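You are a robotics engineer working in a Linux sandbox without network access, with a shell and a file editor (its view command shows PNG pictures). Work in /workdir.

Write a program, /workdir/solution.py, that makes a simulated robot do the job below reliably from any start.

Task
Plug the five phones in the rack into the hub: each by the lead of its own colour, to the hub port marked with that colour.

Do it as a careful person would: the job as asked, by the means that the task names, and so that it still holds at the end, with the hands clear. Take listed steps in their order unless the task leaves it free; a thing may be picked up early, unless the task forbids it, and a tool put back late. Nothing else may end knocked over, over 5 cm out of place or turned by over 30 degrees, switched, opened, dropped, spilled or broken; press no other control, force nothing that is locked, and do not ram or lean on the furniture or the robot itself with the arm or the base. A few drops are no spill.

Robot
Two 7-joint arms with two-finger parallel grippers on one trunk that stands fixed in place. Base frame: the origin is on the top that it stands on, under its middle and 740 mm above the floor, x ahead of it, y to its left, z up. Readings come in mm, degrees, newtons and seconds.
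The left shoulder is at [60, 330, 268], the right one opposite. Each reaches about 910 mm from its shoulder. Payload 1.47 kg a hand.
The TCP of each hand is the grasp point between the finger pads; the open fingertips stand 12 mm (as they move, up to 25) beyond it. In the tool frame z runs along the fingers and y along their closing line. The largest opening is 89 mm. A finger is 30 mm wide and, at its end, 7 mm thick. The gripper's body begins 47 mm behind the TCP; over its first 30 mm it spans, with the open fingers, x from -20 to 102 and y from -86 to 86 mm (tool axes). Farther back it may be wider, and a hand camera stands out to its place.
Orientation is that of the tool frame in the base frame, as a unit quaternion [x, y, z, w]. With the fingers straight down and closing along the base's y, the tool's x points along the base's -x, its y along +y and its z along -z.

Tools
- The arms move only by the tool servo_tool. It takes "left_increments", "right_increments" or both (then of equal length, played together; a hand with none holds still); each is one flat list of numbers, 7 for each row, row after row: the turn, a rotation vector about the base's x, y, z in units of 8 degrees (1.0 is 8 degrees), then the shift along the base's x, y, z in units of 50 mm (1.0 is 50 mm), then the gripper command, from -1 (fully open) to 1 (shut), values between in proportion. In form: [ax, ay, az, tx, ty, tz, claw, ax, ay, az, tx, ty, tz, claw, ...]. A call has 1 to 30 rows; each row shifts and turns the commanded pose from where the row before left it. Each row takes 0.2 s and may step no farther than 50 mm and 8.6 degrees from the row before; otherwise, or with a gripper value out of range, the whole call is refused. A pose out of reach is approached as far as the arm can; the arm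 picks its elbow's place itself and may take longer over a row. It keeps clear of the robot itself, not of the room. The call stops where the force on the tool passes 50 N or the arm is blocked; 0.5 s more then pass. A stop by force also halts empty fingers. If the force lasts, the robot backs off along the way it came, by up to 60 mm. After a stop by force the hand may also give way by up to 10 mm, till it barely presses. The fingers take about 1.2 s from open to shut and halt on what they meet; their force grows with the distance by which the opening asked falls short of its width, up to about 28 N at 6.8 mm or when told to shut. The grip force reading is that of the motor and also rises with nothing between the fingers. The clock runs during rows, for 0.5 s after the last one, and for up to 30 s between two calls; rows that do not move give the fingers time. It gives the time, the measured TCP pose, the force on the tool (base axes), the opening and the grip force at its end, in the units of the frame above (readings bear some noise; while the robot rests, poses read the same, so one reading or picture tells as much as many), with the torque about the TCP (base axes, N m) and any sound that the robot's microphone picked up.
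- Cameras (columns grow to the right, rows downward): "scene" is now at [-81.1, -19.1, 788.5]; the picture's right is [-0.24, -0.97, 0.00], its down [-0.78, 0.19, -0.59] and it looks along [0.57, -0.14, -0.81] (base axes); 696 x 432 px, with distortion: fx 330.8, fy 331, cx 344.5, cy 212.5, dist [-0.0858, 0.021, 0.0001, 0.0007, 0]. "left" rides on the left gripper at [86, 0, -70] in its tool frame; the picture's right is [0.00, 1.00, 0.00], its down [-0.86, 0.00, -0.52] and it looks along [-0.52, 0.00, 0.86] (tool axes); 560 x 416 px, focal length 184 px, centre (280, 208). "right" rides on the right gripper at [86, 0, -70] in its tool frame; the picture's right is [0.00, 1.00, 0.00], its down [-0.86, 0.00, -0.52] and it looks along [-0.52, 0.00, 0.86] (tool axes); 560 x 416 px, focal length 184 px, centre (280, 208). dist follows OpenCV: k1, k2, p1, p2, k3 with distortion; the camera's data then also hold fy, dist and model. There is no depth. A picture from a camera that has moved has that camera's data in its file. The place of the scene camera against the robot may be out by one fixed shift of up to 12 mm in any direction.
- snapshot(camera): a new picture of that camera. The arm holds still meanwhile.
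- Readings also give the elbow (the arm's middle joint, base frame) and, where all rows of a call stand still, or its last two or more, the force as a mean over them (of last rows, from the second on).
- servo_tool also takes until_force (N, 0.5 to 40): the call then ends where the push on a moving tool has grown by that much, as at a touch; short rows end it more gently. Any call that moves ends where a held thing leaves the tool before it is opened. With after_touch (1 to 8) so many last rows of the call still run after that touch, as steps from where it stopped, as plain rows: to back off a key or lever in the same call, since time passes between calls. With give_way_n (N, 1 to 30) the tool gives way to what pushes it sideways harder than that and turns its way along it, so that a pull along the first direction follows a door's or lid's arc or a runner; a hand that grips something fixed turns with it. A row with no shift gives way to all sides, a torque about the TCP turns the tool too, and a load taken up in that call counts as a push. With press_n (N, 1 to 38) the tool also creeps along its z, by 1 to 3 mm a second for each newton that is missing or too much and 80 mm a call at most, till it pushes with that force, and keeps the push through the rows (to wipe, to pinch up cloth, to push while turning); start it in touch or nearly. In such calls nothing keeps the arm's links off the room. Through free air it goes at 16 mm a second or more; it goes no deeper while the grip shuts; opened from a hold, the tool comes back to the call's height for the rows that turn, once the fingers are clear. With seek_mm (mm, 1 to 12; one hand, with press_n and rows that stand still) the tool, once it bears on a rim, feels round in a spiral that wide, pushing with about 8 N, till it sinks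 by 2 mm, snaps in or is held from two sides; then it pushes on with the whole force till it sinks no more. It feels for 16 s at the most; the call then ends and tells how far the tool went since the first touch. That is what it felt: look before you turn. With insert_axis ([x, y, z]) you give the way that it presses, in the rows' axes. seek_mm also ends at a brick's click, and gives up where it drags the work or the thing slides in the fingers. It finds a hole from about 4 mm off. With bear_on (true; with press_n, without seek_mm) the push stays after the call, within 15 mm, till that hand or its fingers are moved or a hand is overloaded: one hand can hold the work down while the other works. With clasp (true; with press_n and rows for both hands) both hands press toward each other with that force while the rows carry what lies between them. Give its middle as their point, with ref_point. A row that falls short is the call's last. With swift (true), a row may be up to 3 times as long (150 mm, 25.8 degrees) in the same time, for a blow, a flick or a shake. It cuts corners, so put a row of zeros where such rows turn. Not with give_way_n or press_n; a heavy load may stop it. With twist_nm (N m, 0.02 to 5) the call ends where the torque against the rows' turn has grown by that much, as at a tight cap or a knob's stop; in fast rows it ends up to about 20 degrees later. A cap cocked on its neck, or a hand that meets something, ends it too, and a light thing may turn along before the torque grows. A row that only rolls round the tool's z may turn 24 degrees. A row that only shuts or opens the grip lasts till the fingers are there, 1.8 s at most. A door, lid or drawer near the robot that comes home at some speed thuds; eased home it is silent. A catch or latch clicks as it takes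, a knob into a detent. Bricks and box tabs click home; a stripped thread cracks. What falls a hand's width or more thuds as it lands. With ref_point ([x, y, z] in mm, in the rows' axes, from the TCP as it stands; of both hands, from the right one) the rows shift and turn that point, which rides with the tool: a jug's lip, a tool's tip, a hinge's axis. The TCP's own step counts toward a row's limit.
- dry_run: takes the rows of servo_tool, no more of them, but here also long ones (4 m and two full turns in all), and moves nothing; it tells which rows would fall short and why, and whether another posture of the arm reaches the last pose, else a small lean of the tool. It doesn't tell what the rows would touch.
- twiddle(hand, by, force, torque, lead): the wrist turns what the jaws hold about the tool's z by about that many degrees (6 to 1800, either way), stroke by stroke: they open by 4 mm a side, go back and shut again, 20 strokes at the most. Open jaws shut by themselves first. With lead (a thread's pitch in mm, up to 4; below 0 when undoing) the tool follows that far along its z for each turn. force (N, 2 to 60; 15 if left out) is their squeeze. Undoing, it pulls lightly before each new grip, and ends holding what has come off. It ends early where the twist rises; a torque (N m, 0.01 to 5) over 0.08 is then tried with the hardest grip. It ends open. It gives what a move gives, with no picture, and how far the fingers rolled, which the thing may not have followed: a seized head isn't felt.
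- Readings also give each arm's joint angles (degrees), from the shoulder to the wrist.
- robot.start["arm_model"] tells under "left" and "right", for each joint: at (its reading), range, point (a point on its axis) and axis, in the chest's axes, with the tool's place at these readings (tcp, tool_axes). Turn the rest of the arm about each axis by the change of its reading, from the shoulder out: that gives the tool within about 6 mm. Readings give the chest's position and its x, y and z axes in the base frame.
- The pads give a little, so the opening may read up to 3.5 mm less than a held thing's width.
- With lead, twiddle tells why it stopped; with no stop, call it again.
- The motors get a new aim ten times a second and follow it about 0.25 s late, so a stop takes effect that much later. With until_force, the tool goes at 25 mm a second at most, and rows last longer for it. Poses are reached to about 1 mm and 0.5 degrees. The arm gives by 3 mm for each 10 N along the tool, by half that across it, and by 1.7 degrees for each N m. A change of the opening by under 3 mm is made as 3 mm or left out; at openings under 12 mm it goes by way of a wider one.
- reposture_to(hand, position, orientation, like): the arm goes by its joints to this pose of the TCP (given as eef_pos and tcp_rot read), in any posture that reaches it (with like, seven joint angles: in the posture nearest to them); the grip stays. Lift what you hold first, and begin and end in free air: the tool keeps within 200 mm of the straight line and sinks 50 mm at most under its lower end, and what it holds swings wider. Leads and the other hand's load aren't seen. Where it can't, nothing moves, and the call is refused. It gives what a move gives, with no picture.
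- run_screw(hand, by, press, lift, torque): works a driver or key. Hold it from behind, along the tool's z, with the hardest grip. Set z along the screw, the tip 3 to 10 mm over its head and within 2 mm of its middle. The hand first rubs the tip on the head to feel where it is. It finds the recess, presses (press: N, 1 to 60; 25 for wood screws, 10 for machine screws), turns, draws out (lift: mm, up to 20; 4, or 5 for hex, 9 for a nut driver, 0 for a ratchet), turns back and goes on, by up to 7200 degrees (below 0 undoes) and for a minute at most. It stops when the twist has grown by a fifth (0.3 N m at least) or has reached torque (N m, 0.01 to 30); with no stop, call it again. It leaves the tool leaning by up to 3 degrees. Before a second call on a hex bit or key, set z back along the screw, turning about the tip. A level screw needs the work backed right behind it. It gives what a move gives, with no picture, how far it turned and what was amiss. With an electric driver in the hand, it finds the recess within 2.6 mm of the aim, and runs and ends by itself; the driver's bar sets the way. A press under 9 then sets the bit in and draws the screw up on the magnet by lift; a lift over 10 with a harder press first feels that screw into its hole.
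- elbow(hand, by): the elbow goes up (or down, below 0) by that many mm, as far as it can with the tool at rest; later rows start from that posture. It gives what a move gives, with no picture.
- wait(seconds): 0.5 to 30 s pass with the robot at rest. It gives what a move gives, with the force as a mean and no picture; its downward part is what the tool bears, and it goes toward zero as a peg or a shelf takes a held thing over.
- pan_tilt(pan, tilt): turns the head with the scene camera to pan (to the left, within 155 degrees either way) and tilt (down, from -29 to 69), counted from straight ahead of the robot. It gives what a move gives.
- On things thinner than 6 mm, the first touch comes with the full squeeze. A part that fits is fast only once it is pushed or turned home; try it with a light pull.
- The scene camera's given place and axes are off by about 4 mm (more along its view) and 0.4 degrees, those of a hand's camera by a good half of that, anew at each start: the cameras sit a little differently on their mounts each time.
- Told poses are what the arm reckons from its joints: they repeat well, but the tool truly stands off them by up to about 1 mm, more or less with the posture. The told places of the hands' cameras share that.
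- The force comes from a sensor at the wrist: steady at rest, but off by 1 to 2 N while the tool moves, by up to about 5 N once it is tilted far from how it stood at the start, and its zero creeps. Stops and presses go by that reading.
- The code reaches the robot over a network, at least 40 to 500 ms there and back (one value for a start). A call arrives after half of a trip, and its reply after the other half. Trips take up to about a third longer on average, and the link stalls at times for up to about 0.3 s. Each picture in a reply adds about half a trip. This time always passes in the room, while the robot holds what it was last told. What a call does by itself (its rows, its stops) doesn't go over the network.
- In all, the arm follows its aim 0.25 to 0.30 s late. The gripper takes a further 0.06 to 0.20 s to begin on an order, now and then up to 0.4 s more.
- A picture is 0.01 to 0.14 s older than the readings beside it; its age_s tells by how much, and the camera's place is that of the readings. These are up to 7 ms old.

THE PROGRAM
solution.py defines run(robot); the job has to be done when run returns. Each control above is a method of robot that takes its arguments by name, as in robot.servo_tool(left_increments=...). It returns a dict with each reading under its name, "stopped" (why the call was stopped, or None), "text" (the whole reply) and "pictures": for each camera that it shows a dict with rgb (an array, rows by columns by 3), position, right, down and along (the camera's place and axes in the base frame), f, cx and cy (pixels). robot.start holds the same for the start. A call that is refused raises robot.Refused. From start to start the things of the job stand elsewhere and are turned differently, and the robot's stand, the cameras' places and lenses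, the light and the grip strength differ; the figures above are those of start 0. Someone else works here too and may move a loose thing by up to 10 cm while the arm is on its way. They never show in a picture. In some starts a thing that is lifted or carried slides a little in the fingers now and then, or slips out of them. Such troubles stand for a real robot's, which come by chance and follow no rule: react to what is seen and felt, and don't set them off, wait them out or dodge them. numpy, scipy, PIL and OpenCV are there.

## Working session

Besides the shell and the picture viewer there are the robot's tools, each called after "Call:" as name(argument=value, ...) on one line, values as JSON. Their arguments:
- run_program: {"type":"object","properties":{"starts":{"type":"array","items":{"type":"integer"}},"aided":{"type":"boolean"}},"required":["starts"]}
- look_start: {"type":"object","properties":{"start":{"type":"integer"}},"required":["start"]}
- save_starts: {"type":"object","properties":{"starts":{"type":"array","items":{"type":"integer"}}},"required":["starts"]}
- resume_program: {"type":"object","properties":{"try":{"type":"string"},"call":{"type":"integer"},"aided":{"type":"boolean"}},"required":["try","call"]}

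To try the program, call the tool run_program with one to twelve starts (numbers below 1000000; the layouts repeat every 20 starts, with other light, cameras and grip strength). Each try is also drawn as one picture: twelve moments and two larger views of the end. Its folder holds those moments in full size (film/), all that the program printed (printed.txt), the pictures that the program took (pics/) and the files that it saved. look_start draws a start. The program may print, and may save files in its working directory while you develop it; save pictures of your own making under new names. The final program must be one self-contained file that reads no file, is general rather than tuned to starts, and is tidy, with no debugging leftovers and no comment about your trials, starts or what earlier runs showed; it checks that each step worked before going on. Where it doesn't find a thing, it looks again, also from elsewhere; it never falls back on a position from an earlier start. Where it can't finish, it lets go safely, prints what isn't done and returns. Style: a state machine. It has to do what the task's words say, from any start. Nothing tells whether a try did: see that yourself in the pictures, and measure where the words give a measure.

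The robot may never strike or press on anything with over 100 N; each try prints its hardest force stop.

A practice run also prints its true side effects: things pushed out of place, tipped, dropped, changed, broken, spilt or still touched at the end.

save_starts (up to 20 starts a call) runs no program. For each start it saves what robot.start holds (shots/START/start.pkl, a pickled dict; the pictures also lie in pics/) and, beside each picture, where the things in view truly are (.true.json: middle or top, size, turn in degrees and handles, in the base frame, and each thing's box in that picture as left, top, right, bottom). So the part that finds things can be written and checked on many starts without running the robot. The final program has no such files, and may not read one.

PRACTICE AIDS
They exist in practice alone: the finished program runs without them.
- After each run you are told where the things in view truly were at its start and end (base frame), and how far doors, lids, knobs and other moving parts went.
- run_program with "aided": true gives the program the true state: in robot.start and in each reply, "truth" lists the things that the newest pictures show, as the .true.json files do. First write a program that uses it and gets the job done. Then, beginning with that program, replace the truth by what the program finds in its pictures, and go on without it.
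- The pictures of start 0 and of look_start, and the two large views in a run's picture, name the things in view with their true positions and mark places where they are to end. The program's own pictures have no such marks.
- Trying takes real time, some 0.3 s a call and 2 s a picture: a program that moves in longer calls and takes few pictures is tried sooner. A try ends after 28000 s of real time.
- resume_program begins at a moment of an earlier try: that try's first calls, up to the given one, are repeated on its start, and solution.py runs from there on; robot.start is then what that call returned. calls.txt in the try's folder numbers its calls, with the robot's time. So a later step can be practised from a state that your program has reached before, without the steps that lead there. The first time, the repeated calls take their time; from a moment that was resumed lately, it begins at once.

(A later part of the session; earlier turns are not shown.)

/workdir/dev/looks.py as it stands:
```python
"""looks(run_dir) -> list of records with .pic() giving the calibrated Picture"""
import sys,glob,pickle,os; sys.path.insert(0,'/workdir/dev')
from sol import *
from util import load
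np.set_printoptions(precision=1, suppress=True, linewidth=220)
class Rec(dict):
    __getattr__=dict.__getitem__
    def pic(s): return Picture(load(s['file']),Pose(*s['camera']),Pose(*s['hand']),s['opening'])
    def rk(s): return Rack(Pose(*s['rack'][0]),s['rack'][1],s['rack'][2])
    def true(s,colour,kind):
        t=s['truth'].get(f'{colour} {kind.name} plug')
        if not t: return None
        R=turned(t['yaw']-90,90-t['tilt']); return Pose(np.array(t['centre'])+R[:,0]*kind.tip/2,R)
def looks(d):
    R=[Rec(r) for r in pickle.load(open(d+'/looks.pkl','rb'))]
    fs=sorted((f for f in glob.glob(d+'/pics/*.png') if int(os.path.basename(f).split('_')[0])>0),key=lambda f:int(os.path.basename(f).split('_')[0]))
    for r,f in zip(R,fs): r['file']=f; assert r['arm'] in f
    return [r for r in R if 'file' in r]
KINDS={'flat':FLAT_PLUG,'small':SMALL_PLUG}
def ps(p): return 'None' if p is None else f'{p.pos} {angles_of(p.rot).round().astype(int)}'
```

Call:
run_program(starts=[1,4,9,10,13,14,15,16,17,18,19,5], aided=true)

```text
start 1: the program ran to its end; ended at 743 s after 529 calls; force stops 0; side effects: none; picture: runs/021_start1/film.png
truly, at the start (base frame, mm): green lead middle [473.0, -380.0, 7.0]; green flat plug middle [329.0, -384.0, 9.0], turned 92.0 degrees; green small plug middle [614.0, -376.0, 9.0], turned -88.0 degrees; red lead middle [460.0, -342.0, 7.0]; red flat plug middle [603.0, -338.0, 9.0], turned -88.0 degrees; red small plug middle [319.0, -346.0, 9.0], turned 92.0 degrees; purple lead middle [470.0, -304.0, 7.0]; purple flat plug middle [326.0, -308.0, 9.0], turned 92.0 degrees; purple small plug middle [611.0, -300.0, 9.0], turned -88.0 degrees; blue lead middle [456.0, -266.0, 7.0]; blue flat plug middle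 [599.0, -262.0, 9.0], turned -88.0 degrees; blue small plug middle [314.0, -270.0, 9.0], turned 92.0 degrees; yellow lead middle [465.0, -228.0, 7.0]; yellow flat plug middle [321.0, -232.0, 9.0], turned 92.0 degrees; yellow small plug middle [606.0, -224.0, 9.0], turned -88.0 degrees; cased phone middle [371.0, -58.0, 49.0], turned 80.0 degrees
truly, at the end (base frame, mm): green lead middle [519.0, 170.0, 52.0]; green flat plug middle [423.0, 217.0, 88.0], turned 81.0 degrees; green small plug middle [484.0, 100.0, 49.0], turned 82.0 degrees; red lead middle [486.0, 3.0, 56.0]; red flat plug middle [395.0, 63.0, 88.0], turned 80.0 degrees; red small plug middle [452.0, -74.0, 49.0], turned 80.0 degrees; purple lead middle [521.0, 190.0, 56.0]; purple flat plug middle [413.0, 165.0, 88.0], turned 79.0 degrees; purple small plug middle [515.0, 273.0, 49.0], turned 80.0 degrees; blue lead middle [513.0, 113.0, 50.0]; blue flat plug middle [404.0, 114.0, 88.0], turned 77.0 degrees; blue small plug middle [500.0, 185.0, 49.0], turned 76.0 degrees; yellow lead middle [489.0, 33.0, 52.0]; yellow flat plug middle [385.0, 12.0, 88.0], turned 80.0 degrees; yellow small plug middle [468.0, 13.0, 49.0], turned 80.0 degrees; cased phone middle [433.0, 288.0, 49.0], turned 80.0 degrees
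All five phones are plugged into the hub.
real 1477 cpu 28 sim 743 calls 529 probes 13

start 4: the program ran to its end; ended at 662 s after 495 calls; force stops 0; side effects: none; picture: runs/021_start4/film.png
truly, at the start (base frame, mm): green lead middle [439.0, -352.0, 7.0]; green flat plug middle [296.0, -355.0, 9.0], turned 91.0 degrees; green small plug middle [580.0, -348.0, 9.0], turned -89.0 degrees; red lead middle [426.0, -314.0, 7.0]; red flat plug middle [570.0, -310.0, 9.0], turned -89.0 degrees; red small plug middle [285.0, -317.0, 9.0], turned 91.0 degrees; purple lead middle [436.0, -276.0, 7.0]; purple flat plug middle [293.0, -279.0, 9.0], turned 91.0 degrees; purple small plug middle [577.0, -272.0, 9.0], turned -89.0 degrees; blue lead middle [422.0, -238.0, 7.0]; blue flat plug middle [566.0, -234.0, 9.0], turned -89.0 degrees; blue small plug middle [281.0, -241.0, 9.0], turned 91.0 degrees; yellow lead middle [432.0, -200.0, 7.0]; yellow flat plug middle [288.0, -203.0, 9.0], turned 91.0 degrees; yellow small plug middle [573.0, -196.0, 9.0], turned -89.0 degrees; flashing hub middle [376.0, 128.0, 86.0], turned 105.0 degrees
truly, at the end (base frame, mm): green lead middle [496.0, 235.0, 44.0]; green flat plug middle [389.0, 239.0, 88.0], turned 106.0 degrees; green small plug middle [495.0, 159.0, 49.0], turned 107.0 degrees; red lead middle [540.0, 71.0, 56.0]; red flat plug middle [430.0, 88.0, 88.0], turned 104.0 degrees; red small plug middle [540.0, -11.0, 49.0], turned 105.0 degrees; purple lead middle [490.0, 257.0, 56.0]; purple flat plug middle [403.0, 188.0, 88.0], turned 104.0 degrees; purple small plug middle [449.0, 329.0, 49.0], turned 105.0 degrees; blue lead middle [515.0, 184.0, 50.0]; blue flat plug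 middle [416.0, 138.0, 88.0], turned 104.0 degrees; blue small plug middle [473.0, 245.0, 49.0], turned 102.0 degrees; yellow lead middle [531.0, 97.0, 44.0]; yellow flat plug middle [443.0, 38.0, 88.0], turned 106.0 degrees; yellow small plug middle [517.0, 74.0, 49.0], turned 105.0 degrees; cased phone middle [368.0, 308.0, 49.0], turned 105.0 degrees
All five phones are plugged into the hub.
real 1334 cpu 28 sim 662 calls 495 probes 12

start 9: the program ran to its end; ended at 649 s after 501 calls; force stops 0; side effects: none; picture: runs/021_start9/film.png
truly, at the start (base frame, mm): green lead middle [461.0, -372.0, 7.0]; green flat plug middle [318.0, -364.0, 9.0], turned 87.0 degrees; green small plug middle [603.0, -379.0, 9.0], turned -93.0 degrees; red lead middle [451.0, -333.0, 7.0]; red flat plug middle [595.0, -340.0, 9.0], turned -93.0 degrees; red small plug middle [310.0, -326.0, 9.0], turned 87.0 degrees; purple lead middle [465.0, -296.0, 7.0]; purple flat plug middle [321.0, -288.0, 9.0], turned 87.0 degrees; purple small plug middle [605.0, -303.0, 9.0], turned -93.0 degrees; blue lead middle [454.0, -257.0, 7.0]; blue flat plug middle [597.0, -264.0, 9.0], turned -93.0 degrees; blue small plug middle [312.0, -250.0, 9.0], turned 87.0 degrees; yellow lead middle [465.0, -220.0, 7.0]; yellow flat plug middle [322.0, -212.0, 9.0], turned 87.0 degrees; yellow small plug middle [606.0, -227.0, 9.0], turned -93.0 degrees; cased phone middle [380.0, -60.0, 49.0], turned 80.0 degrees
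truly, at the end (base frame, mm): green lead middle [524.0, 171.0, 52.0]; green flat plug middle [427.0, 216.0, 88.0], turned 82.0 degrees; green small plug middle [490.0, 100.0, 49.0], turned 82.0 degrees; red lead middle [494.0, 2.0, 56.0]; red flat plug middle [402.0, 62.0, 88.0], turned 81.0 degrees; red small plug middle [461.0, -74.0, 49.0], turned 80.0 degrees; purple lead middle [526.0, 190.0, 56.0]; purple flat plug middle [419.0, 164.0, 88.0], turned 79.0 degrees; purple small plug middle [519.0, 273.0, 49.0], turned 81.0 degrees; blue lead middle [519.0, 115.0, 51.0]; blue flat plug middle [410.0, 113.0, 88.0], turned 79.0 degrees; blue small plug middle [505.0, 186.0, 49.0], turned 79.0 degrees; yellow lead middle [497.0, 29.0, 44.0]; yellow flat plug middle [393.0, 11.0, 88.0], turned 81.0 degrees; yellow small plug middle [476.0, 13.0, 49.0], turned 80.0 degrees; cased phone middle [437.0, 287.0, 49.0], turned 80.0 degrees
All five phones are plugged into the hub.
real 1307 cpu 27 sim 649 calls 501 probes 10

start 10: the program ran to its end; ended at 766 s after 544 calls; force stops 0; side effects: none; picture: runs/021_start10/film.png
truly, at the start (base frame, mm): green lead middle [513.0, -352.0, 7.0]; green flat plug middle [370.0, -354.0, 9.0], turned 91.0 degrees; green small plug middle [655.0, -349.0, 9.0], turned -89.0 degrees; red lead middle [501.0, -314.0, 7.0]; red flat plug middle [644.0, -312.0, 9.0], turned -89.0 degrees; red small plug middle [359.0, -316.0, 9.0], turned 91.0 degrees; purple lead middle [511.0, -276.0, 7.0]; purple flat plug middle [368.0, -278.0, 9.0], turned 91.0 degrees; purple small plug middle [652.0, -274.0, 9.0], turned -89.0 degrees; blue lead middle [498.0, -238.0, 7.0]; blue flat plug middle [641.0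, -236.0, 9.0], turned -89.0 degrees; blue small plug middle [356.0, -240.0, 9.0], turned 91.0 degrees; yellow lead middle [507.0, -200.0, 7.0]; yellow flat plug middle [363.0, -202.0, 9.0], turned 91.0 degrees; yellow small plug middle [648.0, -198.0, 9.0], turned -89.0 degrees; flashing hub middle [343.0, 134.0, 86.0], turned 94.0 degrees
truly, at the end (base frame, mm): green lead middle [481.0, 217.0, 44.0]; green flat plug middle [378.0, 241.0, 88.0], turned 95.0 degrees; green small plug middle [466.0, 143.0, 49.0], turned 96.0 degrees; red lead middle [493.0, 48.0, 56.0]; red flat plug middle [388.0, 85.0, 88.0], turned 94.0 degrees; red small plug middle [478.0, -33.0, 49.0], turned 94.0 degrees; purple lead middle [480.0, 239.0, 56.0]; purple flat plug middle [381.0, 189.0, 88.0], turned 93.0 degrees; purple small plug middle [453.0, 318.0, 49.0], turned 94.0 degrees; blue lead middle [491.0, 164.0, 50.0]; blue flat plug middle [386.0, 136.0, 88.0], turned 91.0 degrees; blue small plug middle [460.0, 230.0, 49.0], turned 94.0 degrees; yellow lead middle [490.0, 74.0, 44.0]; yellow flat plug middle [393.0, 34.0, 88.0], turned 96.0 degrees; yellow small plug middle [472.0, 54.0, 49.0], turned 94.0 degrees; cased phone middle [370.0, 312.0, 49.0], turned 94.0 degrees
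All five phones are plugged into the hub.
real 1512 cpu 27 sim 766 calls 544 probes 14

start 13: the program ran to its end; ended at 674 s after 521 calls; force stops 0; side effects: none; picture: runs/021_start13/film.png
truly, at the start (base frame, mm): green lead middle [430.0, -377.0, 7.0]; green flat plug middle [287.0, -375.0, 9.0], turned 89.0 degrees; green small plug middle [572.0, -379.0, 9.0], turned -91.0 degrees; red lead middle [419.0, -339.0, 7.0]; red flat plug middle [563.0, -341.0, 9.0], turned -91.0 degrees; red small plug middle [278.0, -337.0, 9.0], turned 89.0 degrees; purple lead middle [431.0, -301.0, 7.0]; purple flat plug middle [287.0, -299.0, 9.0], turned 89.0 degrees; purple small plug middle [572.0, -303.0, 9.0], turned -91.0 degrees; blue lead middle [418.0, -263.0, 7.0]; blue flat plug middle [562.0, -265.0, 9.0], turned -91.0 degrees; blue small plug middle [277.0, -261.0, 9.0], turned 89.0 degrees; yellow lead middle [429.0, -225.0, 7.0]; yellow flat plug middle [285.0, -223.0, 9.0], turned 89.0 degrees; yellow small plug middle [570.0, -227.0, 9.0], turned -91.0 degrees; flashing hub middle [364.0, 122.0, 86.0], turned 95.0 degrees
truly, at the end (base frame, mm): green lead middle [501.0, 206.0, 44.0]; green flat plug middle [396.0, 229.0, 88.0], turned 96.0 degrees; green small plug middle [486.0, 132.0, 49.0], turned 97.0 degrees; red lead middle [514.0, 38.0, 56.0]; red flat plug middle [409.0, 73.0, 88.0], turned 95.0 degrees; red small plug middle [501.0, -44.0, 49.0], turned 95.0 degrees; purple lead middle [499.0, 229.0, 56.0]; purple flat plug middle [401.0, 177.0, 88.0], turned 94.0 degrees; purple small plug middle [471.0, 308.0, 49.0], turned 95.0 degrees; blue lead middle [510.0, 154.0, 50.0]; blue flat plug middle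 [405.0, 125.0, 88.0], turned 94.0 degrees; blue small plug middle [479.0, 219.0, 49.0], turned 95.0 degrees; yellow lead middle [512.0, 64.0, 44.0]; yellow flat plug middle [414.0, 22.0, 88.0], turned 96.0 degrees; yellow small plug middle [495.0, 44.0, 49.0], turned 95.0 degrees; cased phone middle [388.0, 300.0, 49.0], turned 95.0 degrees
All five phones are plugged into the hub.
real 1352 cpu 27 sim 673 calls 521 probes 14

start 14: the program ran to its end; ended at 700 s after 478 calls; force stops 0; side effects: none; picture: runs/021_start14/film.png
truly, at the start (base frame, mm): green lead middle [435.0, -474.0, 7.0]; green flat plug middle [292.0, -472.0, 9.0], turned 89.0 degrees; green small plug middle [577.0, -477.0, 9.0], turned -91.0 degrees; red lead middle [424.0, -436.0, 7.0]; red flat plug middle [568.0, -439.0, 9.0], turned -91.0 degrees; red small plug middle [283.0, -434.0, 9.0], turned 89.0 degrees; purple lead middle [436.0, -398.0, 7.0]; purple flat plug middle [292.0, -396.0, 9.0], turned 89.0 degrees; purple small plug middle [577.0, -401.0, 9.0], turned -91.0 degrees; blue lead middle [424.0, -360.0, 7.0]; blue flat plug middle [567.0, -363.0, 9.0], turned -91.0 degrees; blue small plug middle [282.0, -357.0, 9.0], turned 89.0 degrees; yellow lead middle [434.0, -322.0, 7.0]; yellow flat plug middle [291.0, -320.0, 9.0], turned 89.0 degrees; yellow small plug middle [575.0, -325.0, 9.0], turned -91.0 degrees; flashing hub middle [298.0, 10.0, 86.0], turned 104.0 degrees
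truly, at the end (base frame, mm): green lead middle [419.0, 116.0, 43.0]; green flat plug middle [313.0, 121.0, 88.0], turned 106.0 degrees; green small plug middle [417.0, 41.0, 49.0], turned 109.0 degrees; red lead middle [460.0, -49.0, 55.0]; red flat plug middle [351.0, -30.0, 88.0], turned 104.0 degrees; red small plug middle [460.0, -131.0, 49.0], turned 104.0 degrees; purple lead middle [414.0, 138.0, 56.0]; purple flat plug middle [326.0, 70.0, 88.0], turned 102.0 degrees; purple small plug middle [375.0, 211.0, 49.0], turned 105.0 degrees; blue lead middle [437.0, 65.0, 50.0]; blue flat plug middle [339.0, 20.0, 88.0], turned 101.0 degrees; blue small plug middle [396.0, 125.0, 49.0], turned 104.0 degrees; yellow lead middle [452.0, -23.0, 44.0]; yellow flat plug middle [363.0, -81.0, 88.0], turned 105.0 degrees; yellow small plug middle [438.0, -46.0, 49.0], turned 104.0 degrees; blue staff t-shirt middle [77.0, 502.0, 44.0], its own corners (two of the hem, then the upper outer ends) [[85.0, 408.0, 3.0], [58.0, 512.0, 2.0], [206.0, 421.0, 12.0], [18.0, 433.0, 1.0]], the middle of its top edge [109.0, 612.0, 4.0], 12% lying open
All five phones are plugged into the hub.
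real 1345 cpu 27 sim 699 calls 478 probes 10

start 15: the program ran to its end; ended at 796 s after 564 calls; force stops 0; side effects: none; picture: runs/021_start15/film.png
truly, at the start (base frame, mm): green lead middle [513.0, -430.0, 7.0]; green flat plug middle [370.0, -427.0, 9.0], turned 89.0 degrees; green small plug middle [655.0, -432.0, 9.0], turned -91.0 degrees; red lead middle [502.0, -392.0, 7.0]; red flat plug middle [645.0, -394.0, 9.0], turned -91.0 degrees; red small plug middle [361.0, -389.0, 9.0], turned 89.0 degrees; purple lead middle [514.0, -354.0, 7.0]; purple flat plug middle [370.0, -351.0, 9.0], turned 89.0 degrees; purple small plug middle [655.0, -356.0, 9.0], turned -91.0 degrees; blue lead middle [501.0, -315.0, 7.0]; blue flat plug middle [645.0, -318.0, 9.0], turned -91.0 degrees; blue small plug middle [360.0, -313.0, 9.0], turned 89.0 degrees; yellow lead middle [512.0, -278.0, 7.0]; yellow flat plug middle [368.0, -275.0, 9.0], turned 89.0 degrees; yellow small plug middle [653.0, -280.0, 9.0], turned -91.0 degrees; flashing hub middle [359.0, 36.0, 86.0], turned 91.0 degrees
truly, at the end (base frame, mm): green lead middle [501.0, 111.0, 44.0]; green flat plug middle [399.0, 141.0, 88.0], turned 92.0 degrees; green small plug middle [482.0, 38.0, 49.0], turned 92.0 degrees; red lead middle [503.0, -56.0, 55.0]; red flat plug middle [401.0, -15.0, 88.0], turned 92.0 degrees; red small plug middle [485.0, -138.0, 49.0], turned 91.0 degrees; purple lead middle [501.0, 134.0, 56.0]; purple flat plug middle [400.0, 88.0, 88.0], turned 90.0 degrees; purple small plug middle [478.0, 214.0, 49.0], turned 92.0 degrees; blue lead middle [507.0, 58.0, 50.0]; blue flat plug middle [401.0, 36.0, 88.0], turned 89.0 degrees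; blue small plug middle [480.0, 126.0, 49.0], turned 91.0 degrees; yellow lead middle [501.0, -27.0, 50.0]; yellow flat plug middle [403.0, -67.0, 88.0], turned 93.0 degrees; yellow small plug middle [483.0, -50.0, 49.0], turned 91.0 degrees; blue staff t-shirt middle [127.0, 552.0, 44.0], its own corners (two of the hem, then the upper outer ends) [[135.0, 458.0, 3.0], [108.0, 562.0, 2.0], [256.0, 471.0, 12.0], [68.0, 483.0, 1.0]], the middle of its top edge [159.0, 662.0, 4.0], 12% lying open
All five phones are plugged into the hub.
real 1622 cpu 32 sim 795 calls 564 probes 16

start 16: the program ran to its end; ended at 688 s after 492 calls; force stops 0; side effects: none; picture: runs/021_start16/film.png
truly, at the start (base frame, mm): green lead middle [445.0, -368.0, 7.0]; green flat plug middle [302.0, -371.0, 9.0], turned 91.0 degrees; green small plug middle [586.0, -365.0, 9.0], turned -89.0 degrees; red lead middle [432.0, -330.0, 7.0]; red flat plug middle [576.0, -327.0, 9.0], turned -89.0 degrees; red small plug middle [291.0, -333.0, 9.0], turned 91.0 degrees; purple lead middle [442.0, -292.0, 7.0]; purple flat plug middle [299.0, -295.0, 9.0], turned 91.0 degrees; purple small plug middle [584.0, -289.0, 9.0], turned -89.0 degrees; blue lead middle [429.0, -254.0, 7.0]; blue flat plug middle [572.0, -251.0, 9.0], turned -89.0 degrees; blue small plug middle [287.0, -258.0, 9.0], turned 91.0 degrees; yellow lead middle [438.0, -216.0, 7.0]; yellow flat plug middle [294.0, -219.0, 9.0], turned 91.0 degrees; yellow small plug middle [579.0, -213.0, 9.0], turned -89.0 degrees; flashing hub middle [359.0, 126.0, 86.0], turned 101.0 degrees
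truly, at the end (base frame, mm): green lead middle [481.0, 220.0, 41.0]; green flat plug middle [380.0, 235.0, 88.0], turned 101.0 degrees; green small plug middle [480.0, 148.0, 49.0], turned 101.0 degrees; red lead middle [516.0, 58.0, 56.0]; red flat plug middle [409.0, 82.0, 88.0], turned 101.0 degrees; red small plug middle [512.0, -25.0, 49.0], turned 101.0 degrees; purple lead middle [482.0, 245.0, 57.0]; purple flat plug middle [390.0, 184.0, 88.0], turned 100.0 degrees; purple small plug middle [447.0, 321.0, 49.0], turned 101.0 degrees; blue lead middle [502.0, 169.0, 51.0]; blue flat plug middle [399.0, 133.0, 88.0], turned 100.0 degrees; blue small plug middle [465.0, 233.0, 49.0], turned 90.0 degrees; yellow lead middle [510.0, 83.0, 43.0]; yellow flat plug middle [418.0, 31.0, 88.0], turned 102.0 degrees; yellow small plug middle [495.0, 61.0, 49.0], turned 101.0 degrees; cased phone middle [364.0, 306.0, 49.0], turned 101.0 degrees
All five phones are plugged into the hub.
real 1370 cpu 27 sim 687 calls 492 probes 10

start 17: the program ran to its end; ended at 799 s after 524 calls; force stops 0; side effects: none; picture: runs/021_start17/film.png
truly, at the start (base frame, mm): green lead middle [489.0, -429.0, 7.0]; green flat plug middle [346.0, -436.0, 9.0], turned 93.0 degrees; green small plug middle [631.0, -422.0, 9.0], turned -87.0 degrees; red lead middle [476.0, -391.0, 7.0]; red flat plug middle [619.0, -384.0, 9.0], turned -87.0 degrees; red small plug middle [335.0, -398.0, 9.0], turned 93.0 degrees; purple lead middle [485.0, -353.0, 7.0]; purple flat plug middle [342.0, -360.0, 9.0], turned 93.0 degrees; purple small plug middle [626.0, -346.0, 9.0], turned -87.0 degrees; blue lead middle [470.0, -315.0, 7.0]; blue flat plug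 middle [614.0, -309.0, 9.0], turned -87.0 degrees; blue small plug middle [329.0, -322.0, 9.0], turned 93.0 degrees; yellow lead middle [479.0, -277.0, 7.0]; yellow flat plug middle [335.0, -284.0, 9.0], turned 93.0 degrees; yellow small plug middle [620.0, -270.0, 9.0], turned -87.0 degrees; flashing hub middle [332.0, 48.0, 86.0], turned 90.0 degrees
truly, at the end (base frame, mm): green lead middle [477.0, 124.0, 51.0]; green flat plug middle [373.0, 153.0, 88.0], turned 92.0 degrees; green small plug middle [455.0, 49.0, 49.0], turned 91.0 degrees; red lead middle [475.0, -46.0, 56.0]; red flat plug middle [374.0, -4.0, 88.0], turned 91.0 degrees; red small plug middle [456.0, -128.0, 49.0], turned 91.0 degrees; purple lead middle [476.0, 143.0, 56.0]; purple flat plug middle [374.0, 100.0, 88.0], turned 86.0 degrees; purple small plug middle [454.0, 225.0, 49.0], turned 90.0 degrees; blue lead middle [480.0, 69.0, 51.0]; blue flat plug middle [374.0, 48.0, 88.0], turned 89.0 degrees; blue small plug middle [454.0, 137.0, 49.0], turned 90.0 degrees; yellow lead middle [474.0, -20.0, 44.0]; yellow flat plug middle [374.0, -55.0, 88.0], turned 91.0 degrees; yellow small plug middle [455.0, -39.0, 49.0], turned 90.0 degrees; blue staff t-shirt middle [127.0, 552.0, 44.0], its own corners (two of the hem, then the upper outer ends) [[135.0, 458.0, 3.0], [108.0, 562.0, 2.0], [256.0, 471.0, 12.0], [68.0, 483.0, 1.0]], the middle of its top edge [159.0, 662.0, 4.0], 12% lying open
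All five phones are plugged into the hub.
real 1549 cpu 28 sim 799 calls 524 probes 12

start 18: the program ran to its end; ended at 643 s after 485 calls; force stops 0; side effects: none; picture: runs/021_start18/film.png
truly, at the start (base frame, mm): green lead middle [497.0, -456.0, 7.0]; green flat plug middle [354.0, -452.0, 9.0], turned 88.0 degrees; green small plug middle [638.0, -460.0, 9.0], turned -92.0 degrees; red lead middle [486.0, -418.0, 7.0]; red flat plug middle [630.0, -422.0, 9.0], turned -92.0 degrees; red small plug middle [345.0, -413.0, 9.0], turned 88.0 degrees; purple lead middle [498.0, -380.0, 7.0]; purple flat plug middle [355.0, -376.0, 9.0], turned 88.0 degrees; purple small plug middle [640.0, -384.0, 9.0], turned -92.0 degrees; blue lead middle [487.0, -341.0, 7.0]; blue flat plug middle [630.0, -346.0, 9.0], turned -92.0 degrees; blue small plug middle [345.0, -337.0, 9.0], turned 88.0 degrees; yellow lead middle [498.0, -304.0, 7.0]; yellow flat plug middle [354.0, -300.0, 9.0], turned 88.0 degrees; yellow small plug middle [639.0, -308.0, 9.0], turned -92.0 degrees; flashing hub middle [363.0, 34.0, 86.0], turned 99.0 degrees
truly, at the end (base frame, mm): green lead middle [488.0, 125.0, 40.0]; green flat plug middle [389.0, 143.0, 88.0], turned 100.0 degrees; green small plug middle [485.0, 53.0, 49.0], turned 102.0 degrees; red lead middle [520.0, -40.0, 55.0]; red flat plug middle [413.0, -12.0, 88.0], turned 99.0 degrees; purple lead middle [491.0, 149.0, 57.0]; purple flat plug middle [397.0, 91.0, 88.0], turned 98.0 degrees; purple small plug middle [458.0, 226.0, 49.0], turned 98.0 degrees; blue lead middle [508.0, 71.0, 51.0]; blue flat plug middle [405.0, 40.0, 88.0], turned 97.0 degrees; blue small plug middle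 [473.0, 137.0, 49.0], turned 86.0 degrees; yellow lead middle [514.0, -14.0, 44.0]; yellow flat plug middle [420.0, -63.0, 88.0], turned 99.0 degrees; yellow small plug middle [498.0, -35.0, 49.0], turned 99.0 degrees; blue staff t-shirt middle [127.0, 502.0, 44.0], its own corners (two of the hem, then the upper outer ends) [[135.0, 408.0, 3.0], [108.0, 512.0, 2.0], [256.0, 421.0, 12.0], [68.0, 433.0, 1.0]], the middle of its top edge [159.0, 612.0, 4.0], 12% lying open; cased phone middle [376.0, 214.0, 49.0], turned 99.0 degrees
All five phones are plugged into the hub.
real 1305 cpu 28 sim 643 calls 485 probes 10

start 19: the program ran to its end; ended at 729 s after 502 calls; force stops 0; side effects: none; picture: runs/021_start19/film.png
truly, at the start (base frame, mm): green lead middle [449.0, -366.0, 7.0]; green flat plug middle [306.0, -378.0, 9.0], turned 95.0 degrees; green small plug middle [590.0, -354.0, 9.0], turned -85.0 degrees; red lead middle [434.0, -329.0, 7.0]; red flat plug middle [577.0, -317.0, 9.0], turned -85.0 degrees; red small plug middle [293.0, -341.0, 9.0], turned 95.0 degrees; purple lead middle [442.0, -290.0, 7.0]; purple flat plug middle [299.0, -302.0, 9.0], turned 95.0 degrees; purple small plug middle [583.0, -278.0, 9.0], turned -85.0 degrees; blue lead middle [426.0, -253.0, 7.0]; blue flat plug middle [569.0, -241.0, 9.0], turned -85.0 degrees; blue small plug middle [285.0, -265.0, 9.0], turned 95.0 degrees; yellow lead middle [433.0, -215.0, 7.0]; yellow flat plug middle [290.0, -227.0, 9.0], turned 95.0 degrees; yellow small plug middle [573.0, -203.0, 9.0], turned -85.0 degrees; flashing hub middle [305.0, 103.0, 86.0], turned 88.0 degrees
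truly, at the end (base frame, mm): green lead middle [451.0, 172.0, 44.0]; green flat plug middle [350.0, 206.0, 88.0], turned 91.0 degrees; green small plug middle [428.0, 100.0, 49.0], turned 92.0 degrees; red lead middle [445.0, 3.0, 56.0]; red flat plug middle [345.0, 50.0, 88.0], turned 89.0 degrees; red small plug middle [423.0, -77.0, 49.0], turned 88.0 degrees; purple lead middle [450.0, 193.0, 56.0]; purple flat plug middle [348.0, 153.0, 88.0], turned 87.0 degrees; purple small plug middle [433.0, 276.0, 49.0], turned 89.0 degrees; blue lead middle [455.0, 118.0, 50.0]; blue flat plug middle [347.0, 101.0, 88.0], turned 87.0 degrees; blue small plug middle [431.0, 187.0, 49.0], turned 85.0 degrees; yellow lead middle [445.0, 29.0, 44.0]; yellow flat plug middle [344.0, -2.0, 88.0], turned 89.0 degrees; yellow small plug middle [425.0, 11.0, 49.0], turned 88.0 degrees; cased phone middle [349.0, 278.0, 49.0], turned 89.0 degrees
All five phones are plugged into the hub.
real 1447 cpu 28 sim 728 calls 502 probes 10

start 5: the program ran to its end; ended at 643 s after 498 calls; force stops 0; side effects: none; picture: runs/021_start5/film.png
truly, at the start (base frame, mm): green lead middle [501.0, -424.0, 7.0]; green flat plug middle [357.0, -421.0, 9.0], turned 89.0 degrees; green small plug middle [642.0, -428.0, 9.0], turned -91.0 degrees; red lead middle [490.0, -386.0, 7.0]; red flat plug middle [633.0, -389.0, 9.0], turned -91.0 degrees; red small plug middle [349.0, -382.0, 9.0], turned 89.0 degrees; purple lead middle [502.0, -348.0, 7.0]; purple flat plug middle [358.0, -345.0, 9.0], turned 89.0 degrees; purple small plug middle [643.0, -352.0, 9.0], turned -91.0 degrees; blue lead middle [490.0, -310.0, 7.0]; blue flat plug middle [633.0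, -313.0, 9.0], turned -91.0 degrees; blue small plug middle [348.0, -306.0, 9.0], turned 89.0 degrees; yellow lead middle [501.0, -272.0, 7.0]; yellow flat plug middle [357.0, -269.0, 9.0], turned 89.0 degrees; yellow small plug middle [642.0, -276.0, 9.0], turned -91.0 degrees; flashing hub middle [401.0, 83.0, 86.0], turned 80.0 degrees
truly, at the end (base frame, mm): green lead middle [555.0, 129.0, 44.0]; green flat plug middle [461.0, 178.0, 88.0], turned 81.0 degrees; green small plug middle [522.0, 61.0, 49.0], turned 81.0 degrees; red lead middle [525.0, -37.0, 56.0]; red flat plug middle [433.0, 24.0, 88.0], turned 80.0 degrees; red small plug middle [491.0, -112.0, 49.0], turned 80.0 degrees; purple lead middle [559.0, 151.0, 56.0]; purple flat plug middle [451.0, 126.0, 88.0], turned 79.0 degrees; purple small plug middle [553.0, 234.0, 49.0], turned 80.0 degrees; blue lead middle [551.0, 76.0, 51.0]; blue flat plug middle [442.0, 75.0, 88.0], turned 79.0 degrees; blue small plug middle [538.0, 147.0, 49.0], turned 79.0 degrees; yellow lead middle [529.0, -10.0, 44.0]; yellow flat plug middle [424.0, -27.0, 88.0], turned 80.0 degrees; yellow small plug middle [507.0, -26.0, 49.0], turned 80.0 degrees; blue staff t-shirt middle [127.0, 552.0, 44.0], its own corners (two of the hem, then the upper outer ends) [[135.0, 458.0, 3.0], [108.0, 562.0, 2.0], [256.0, 471.0, 12.0], [68.0, 483.0, 1.0]], the middle of its top edge [159.0, 662.0, 4.0], 12% lying open
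All five phones are plugged into the hub.
real 1330 cpu 27 sim 642 calls 498 probes 10
```

```bash
cd /workdir && cp -r dev/src dev/src_021 && python dev/summ.py 021 && python dev/events.py 021
```

```text
021_start1 743s gf:18 gs:20(x3,20) bf:17 bs:21(x2,21) pf:15 ps:17 yf:9 ys:11 rf:12 rs:13 | rack [(363.5, 121.7, -10.22)] [(361.9, 122.3, -10.52)]
021_start4 662s gf:11 gs:11 bf:11 bs:12 pf:11 ps:12 yf:16 ys:12(x3,12) rf:8 rs:16 | rack [(375.7, 127.6, 14.8)] [(374.6, 127.1, 14.76)]
021_start5 643s gf:20 gs:14 bf:15 bs:16 pf:14 ps:12 yf:14 ys:12 rf:10 rs:17 | rack [(401.1, 82.6, -10.15)] [(400.1, 82.4, -10.23)]
021_start9 649s gf:14 gs:19 bf:21 bs:15 pf:16 ps:13 yf:13 ys:13 rf:18 rs:16 | rack [(368.9, 120.5, -9.6)] [(367.5, 120.8, -9.69)]
021_start10 766s gf:19 gs:17(x3,17) bf:8 bs:15(x2,15) pf:17 ps:14 yf:11 ys:20(x2,20) rf:9 rs:17 | rack [(343.2, 133.7, 4.01)] [(342.1, 135.0, 3.56)]
021_start13 674s gf:18 gs:10(x3,12) bf:12 bs:11 pf:22 ps:14 yf:14 ys:9(x3,11) rf:18 rs:16 | rack [(364.4, 121.6, 4.87)] [(362.9, 121.0, 4.83)]
021_start14 700s gf:14 gs:10 bf:14 bs:12 pf:12 ps:16 yf:10 ys:17 rf:21 rs:10 | rack [(297.6, 10.1, 13.88)] [(295.7, 8.3, 13.29)]
021_start15 796s gf:23 gs:18 bf:19 bs:12(x3,12) pf:19 ps:15 yf:18 ys:16(x3,16) rf:15 rs:15(x3,15) | rack [(359.6, 36.8, 1.0)] [(358.6, 35.0, 1.25)]
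021_start16 688s gf:20 gs:14 bf:19 bs:22 pf:12 ps:15 yf:19 ys:18 rf:13 rs:10 | rack [(358.2, 125.3, 11.01)] [(357.4, 125.6, 10.33)]
021_start17 799s gf:21 gs:11 bf:18 bs:14 pf:10 ps:10 yf:13 ys:22(x3,22) rf:14 rs:18 | rack [(332.6, 48.6, 0.11)] [(331.4, 47.7, 0.33)]
021_start18 643s gf:15 gs:9 bf:14 bs:17 pf:13 ps:16 yf:14 ys:11 rf:9 rs:16 | rack [(363.0, 33.3, 8.83)] [(361.8, 33.9, 8.1)]
021_start19 729s gf:21 gs:10 bf:13 bs:13 pf:18 ps:17 yf:19 ys:20 rf:8 rs:13 | rack [(305.3, 102.6, -1.8)] [(304.6, 102.8, -1.75)]
021_start1 43:green flat plug [ 0.  1. 20.]; 166:blue flat plug [ 0.  0. 19.]; 267:purple flat plug [ 0.  1. 21.]; 362:yellow flat plug [-1. -1. 20.]; 452:red flat plug [ 0. -1. 20.]
021_start4 42:green flat plug [-1.  0. 21.]; 132:blue flat plug [ 0.  0. 19.]; 223:purple flat plug [-1.  0. 20.]; 313:yellow flat plug [ 0.  0. 20.]; 420:red flat plug [ 0.  0. 21.]
021_start5 43:green flat plug [ 1.  0. 20.]; 139:blue flat plug [ 0.  0. 20.]; 231:purple flat plug [ 0.  0. 21.]; 326:yellow flat plug [ 0.  0. 20.]; 422:red flat plug [ 0.  0. 21.]
021_start9 43:green flat plug [ 1.  0. 21.]; 142:blue flat plug [-1. -1. 20.]; 238:purple flat plug [ 0.  0. 20.]; 331:yellow flat plug [-1.  0. 19.]; 421:red flat plug [ 0.  0. 20.]
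021_start10 46:green flat plug [ 0.  0. 21.]; 168:blue flat plug [ 0.  1. 20.]; 267:purple flat plug [ 0.  0. 20.]; 362:yellow flat plug [ 0.  0. 20.]; 463:red flat plug [ 0.  1. 21.]
021_start13 43:green flat plug [ 1.  0. 20.]; 157:blue flat plug [-1.  0. 20.]; 248:purple flat plug [ 0.  0. 20.]; 344:yellow flat plug [ 0.  0. 20.]; 445:red flat plug [-1.  0. 21.]
021_start14 43:green flat plug [ 0.  0. 20.]; 131:blue flat plug [-1. -1. 21.]; 220:purple flat plug [ 0.  1. 20.]; 310:yellow flat plug [-1.  1. 20.]; 402:red flat plug [-1.  1. 20.]
021_start15 46:green flat plug [-1. -1. 21.]; 149:blue flat plug [ 0.  0. 20.]; 257:purple flat plug [ 0. -1. 20.]; 354:yellow flat plug [-1. -1. 20.]; 465:red flat plug [ 0.  0. 20.]
021_start16 43:green flat plug [ 0. -1. 20.]; 136:blue flat plug [ 0. -1. 20.]; 232:purple flat plug [-1.  0. 20.]; 328:yellow flat plug [ 0.  0. 20.]; 419:red flat plug [ 0.  0. 20.]
021_start17 43:green flat plug [ 0.  0. 20.]; 142:blue flat plug [-1.  0. 21.]; 238:purple flat plug [ 0.  0. 20.]; 329:yellow flat plug [ 0.  0. 20.]; 444:red flat plug [ 0.  0. 21.]
021_start18 43:green flat plug [-1.  1. 21.]; 133:blue flat plug [ 0.  0. 20.]; 223:purple flat plug [ 0.  0. 21.]; 318:yellow flat plug [ 0.  0. 20.]; 406:red flat plug [-1.  0. 21.]
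021_start19 43:green flat plug [ 1.  0. 20.]; 140:blue flat plug [ 0.  0. 20.]; 232:purple flat plug [ 0.  0. 20.]; 335:yellow flat plug [-1.  0. 21.]; 429:red flat plug [ 0.  1. 20.]
```

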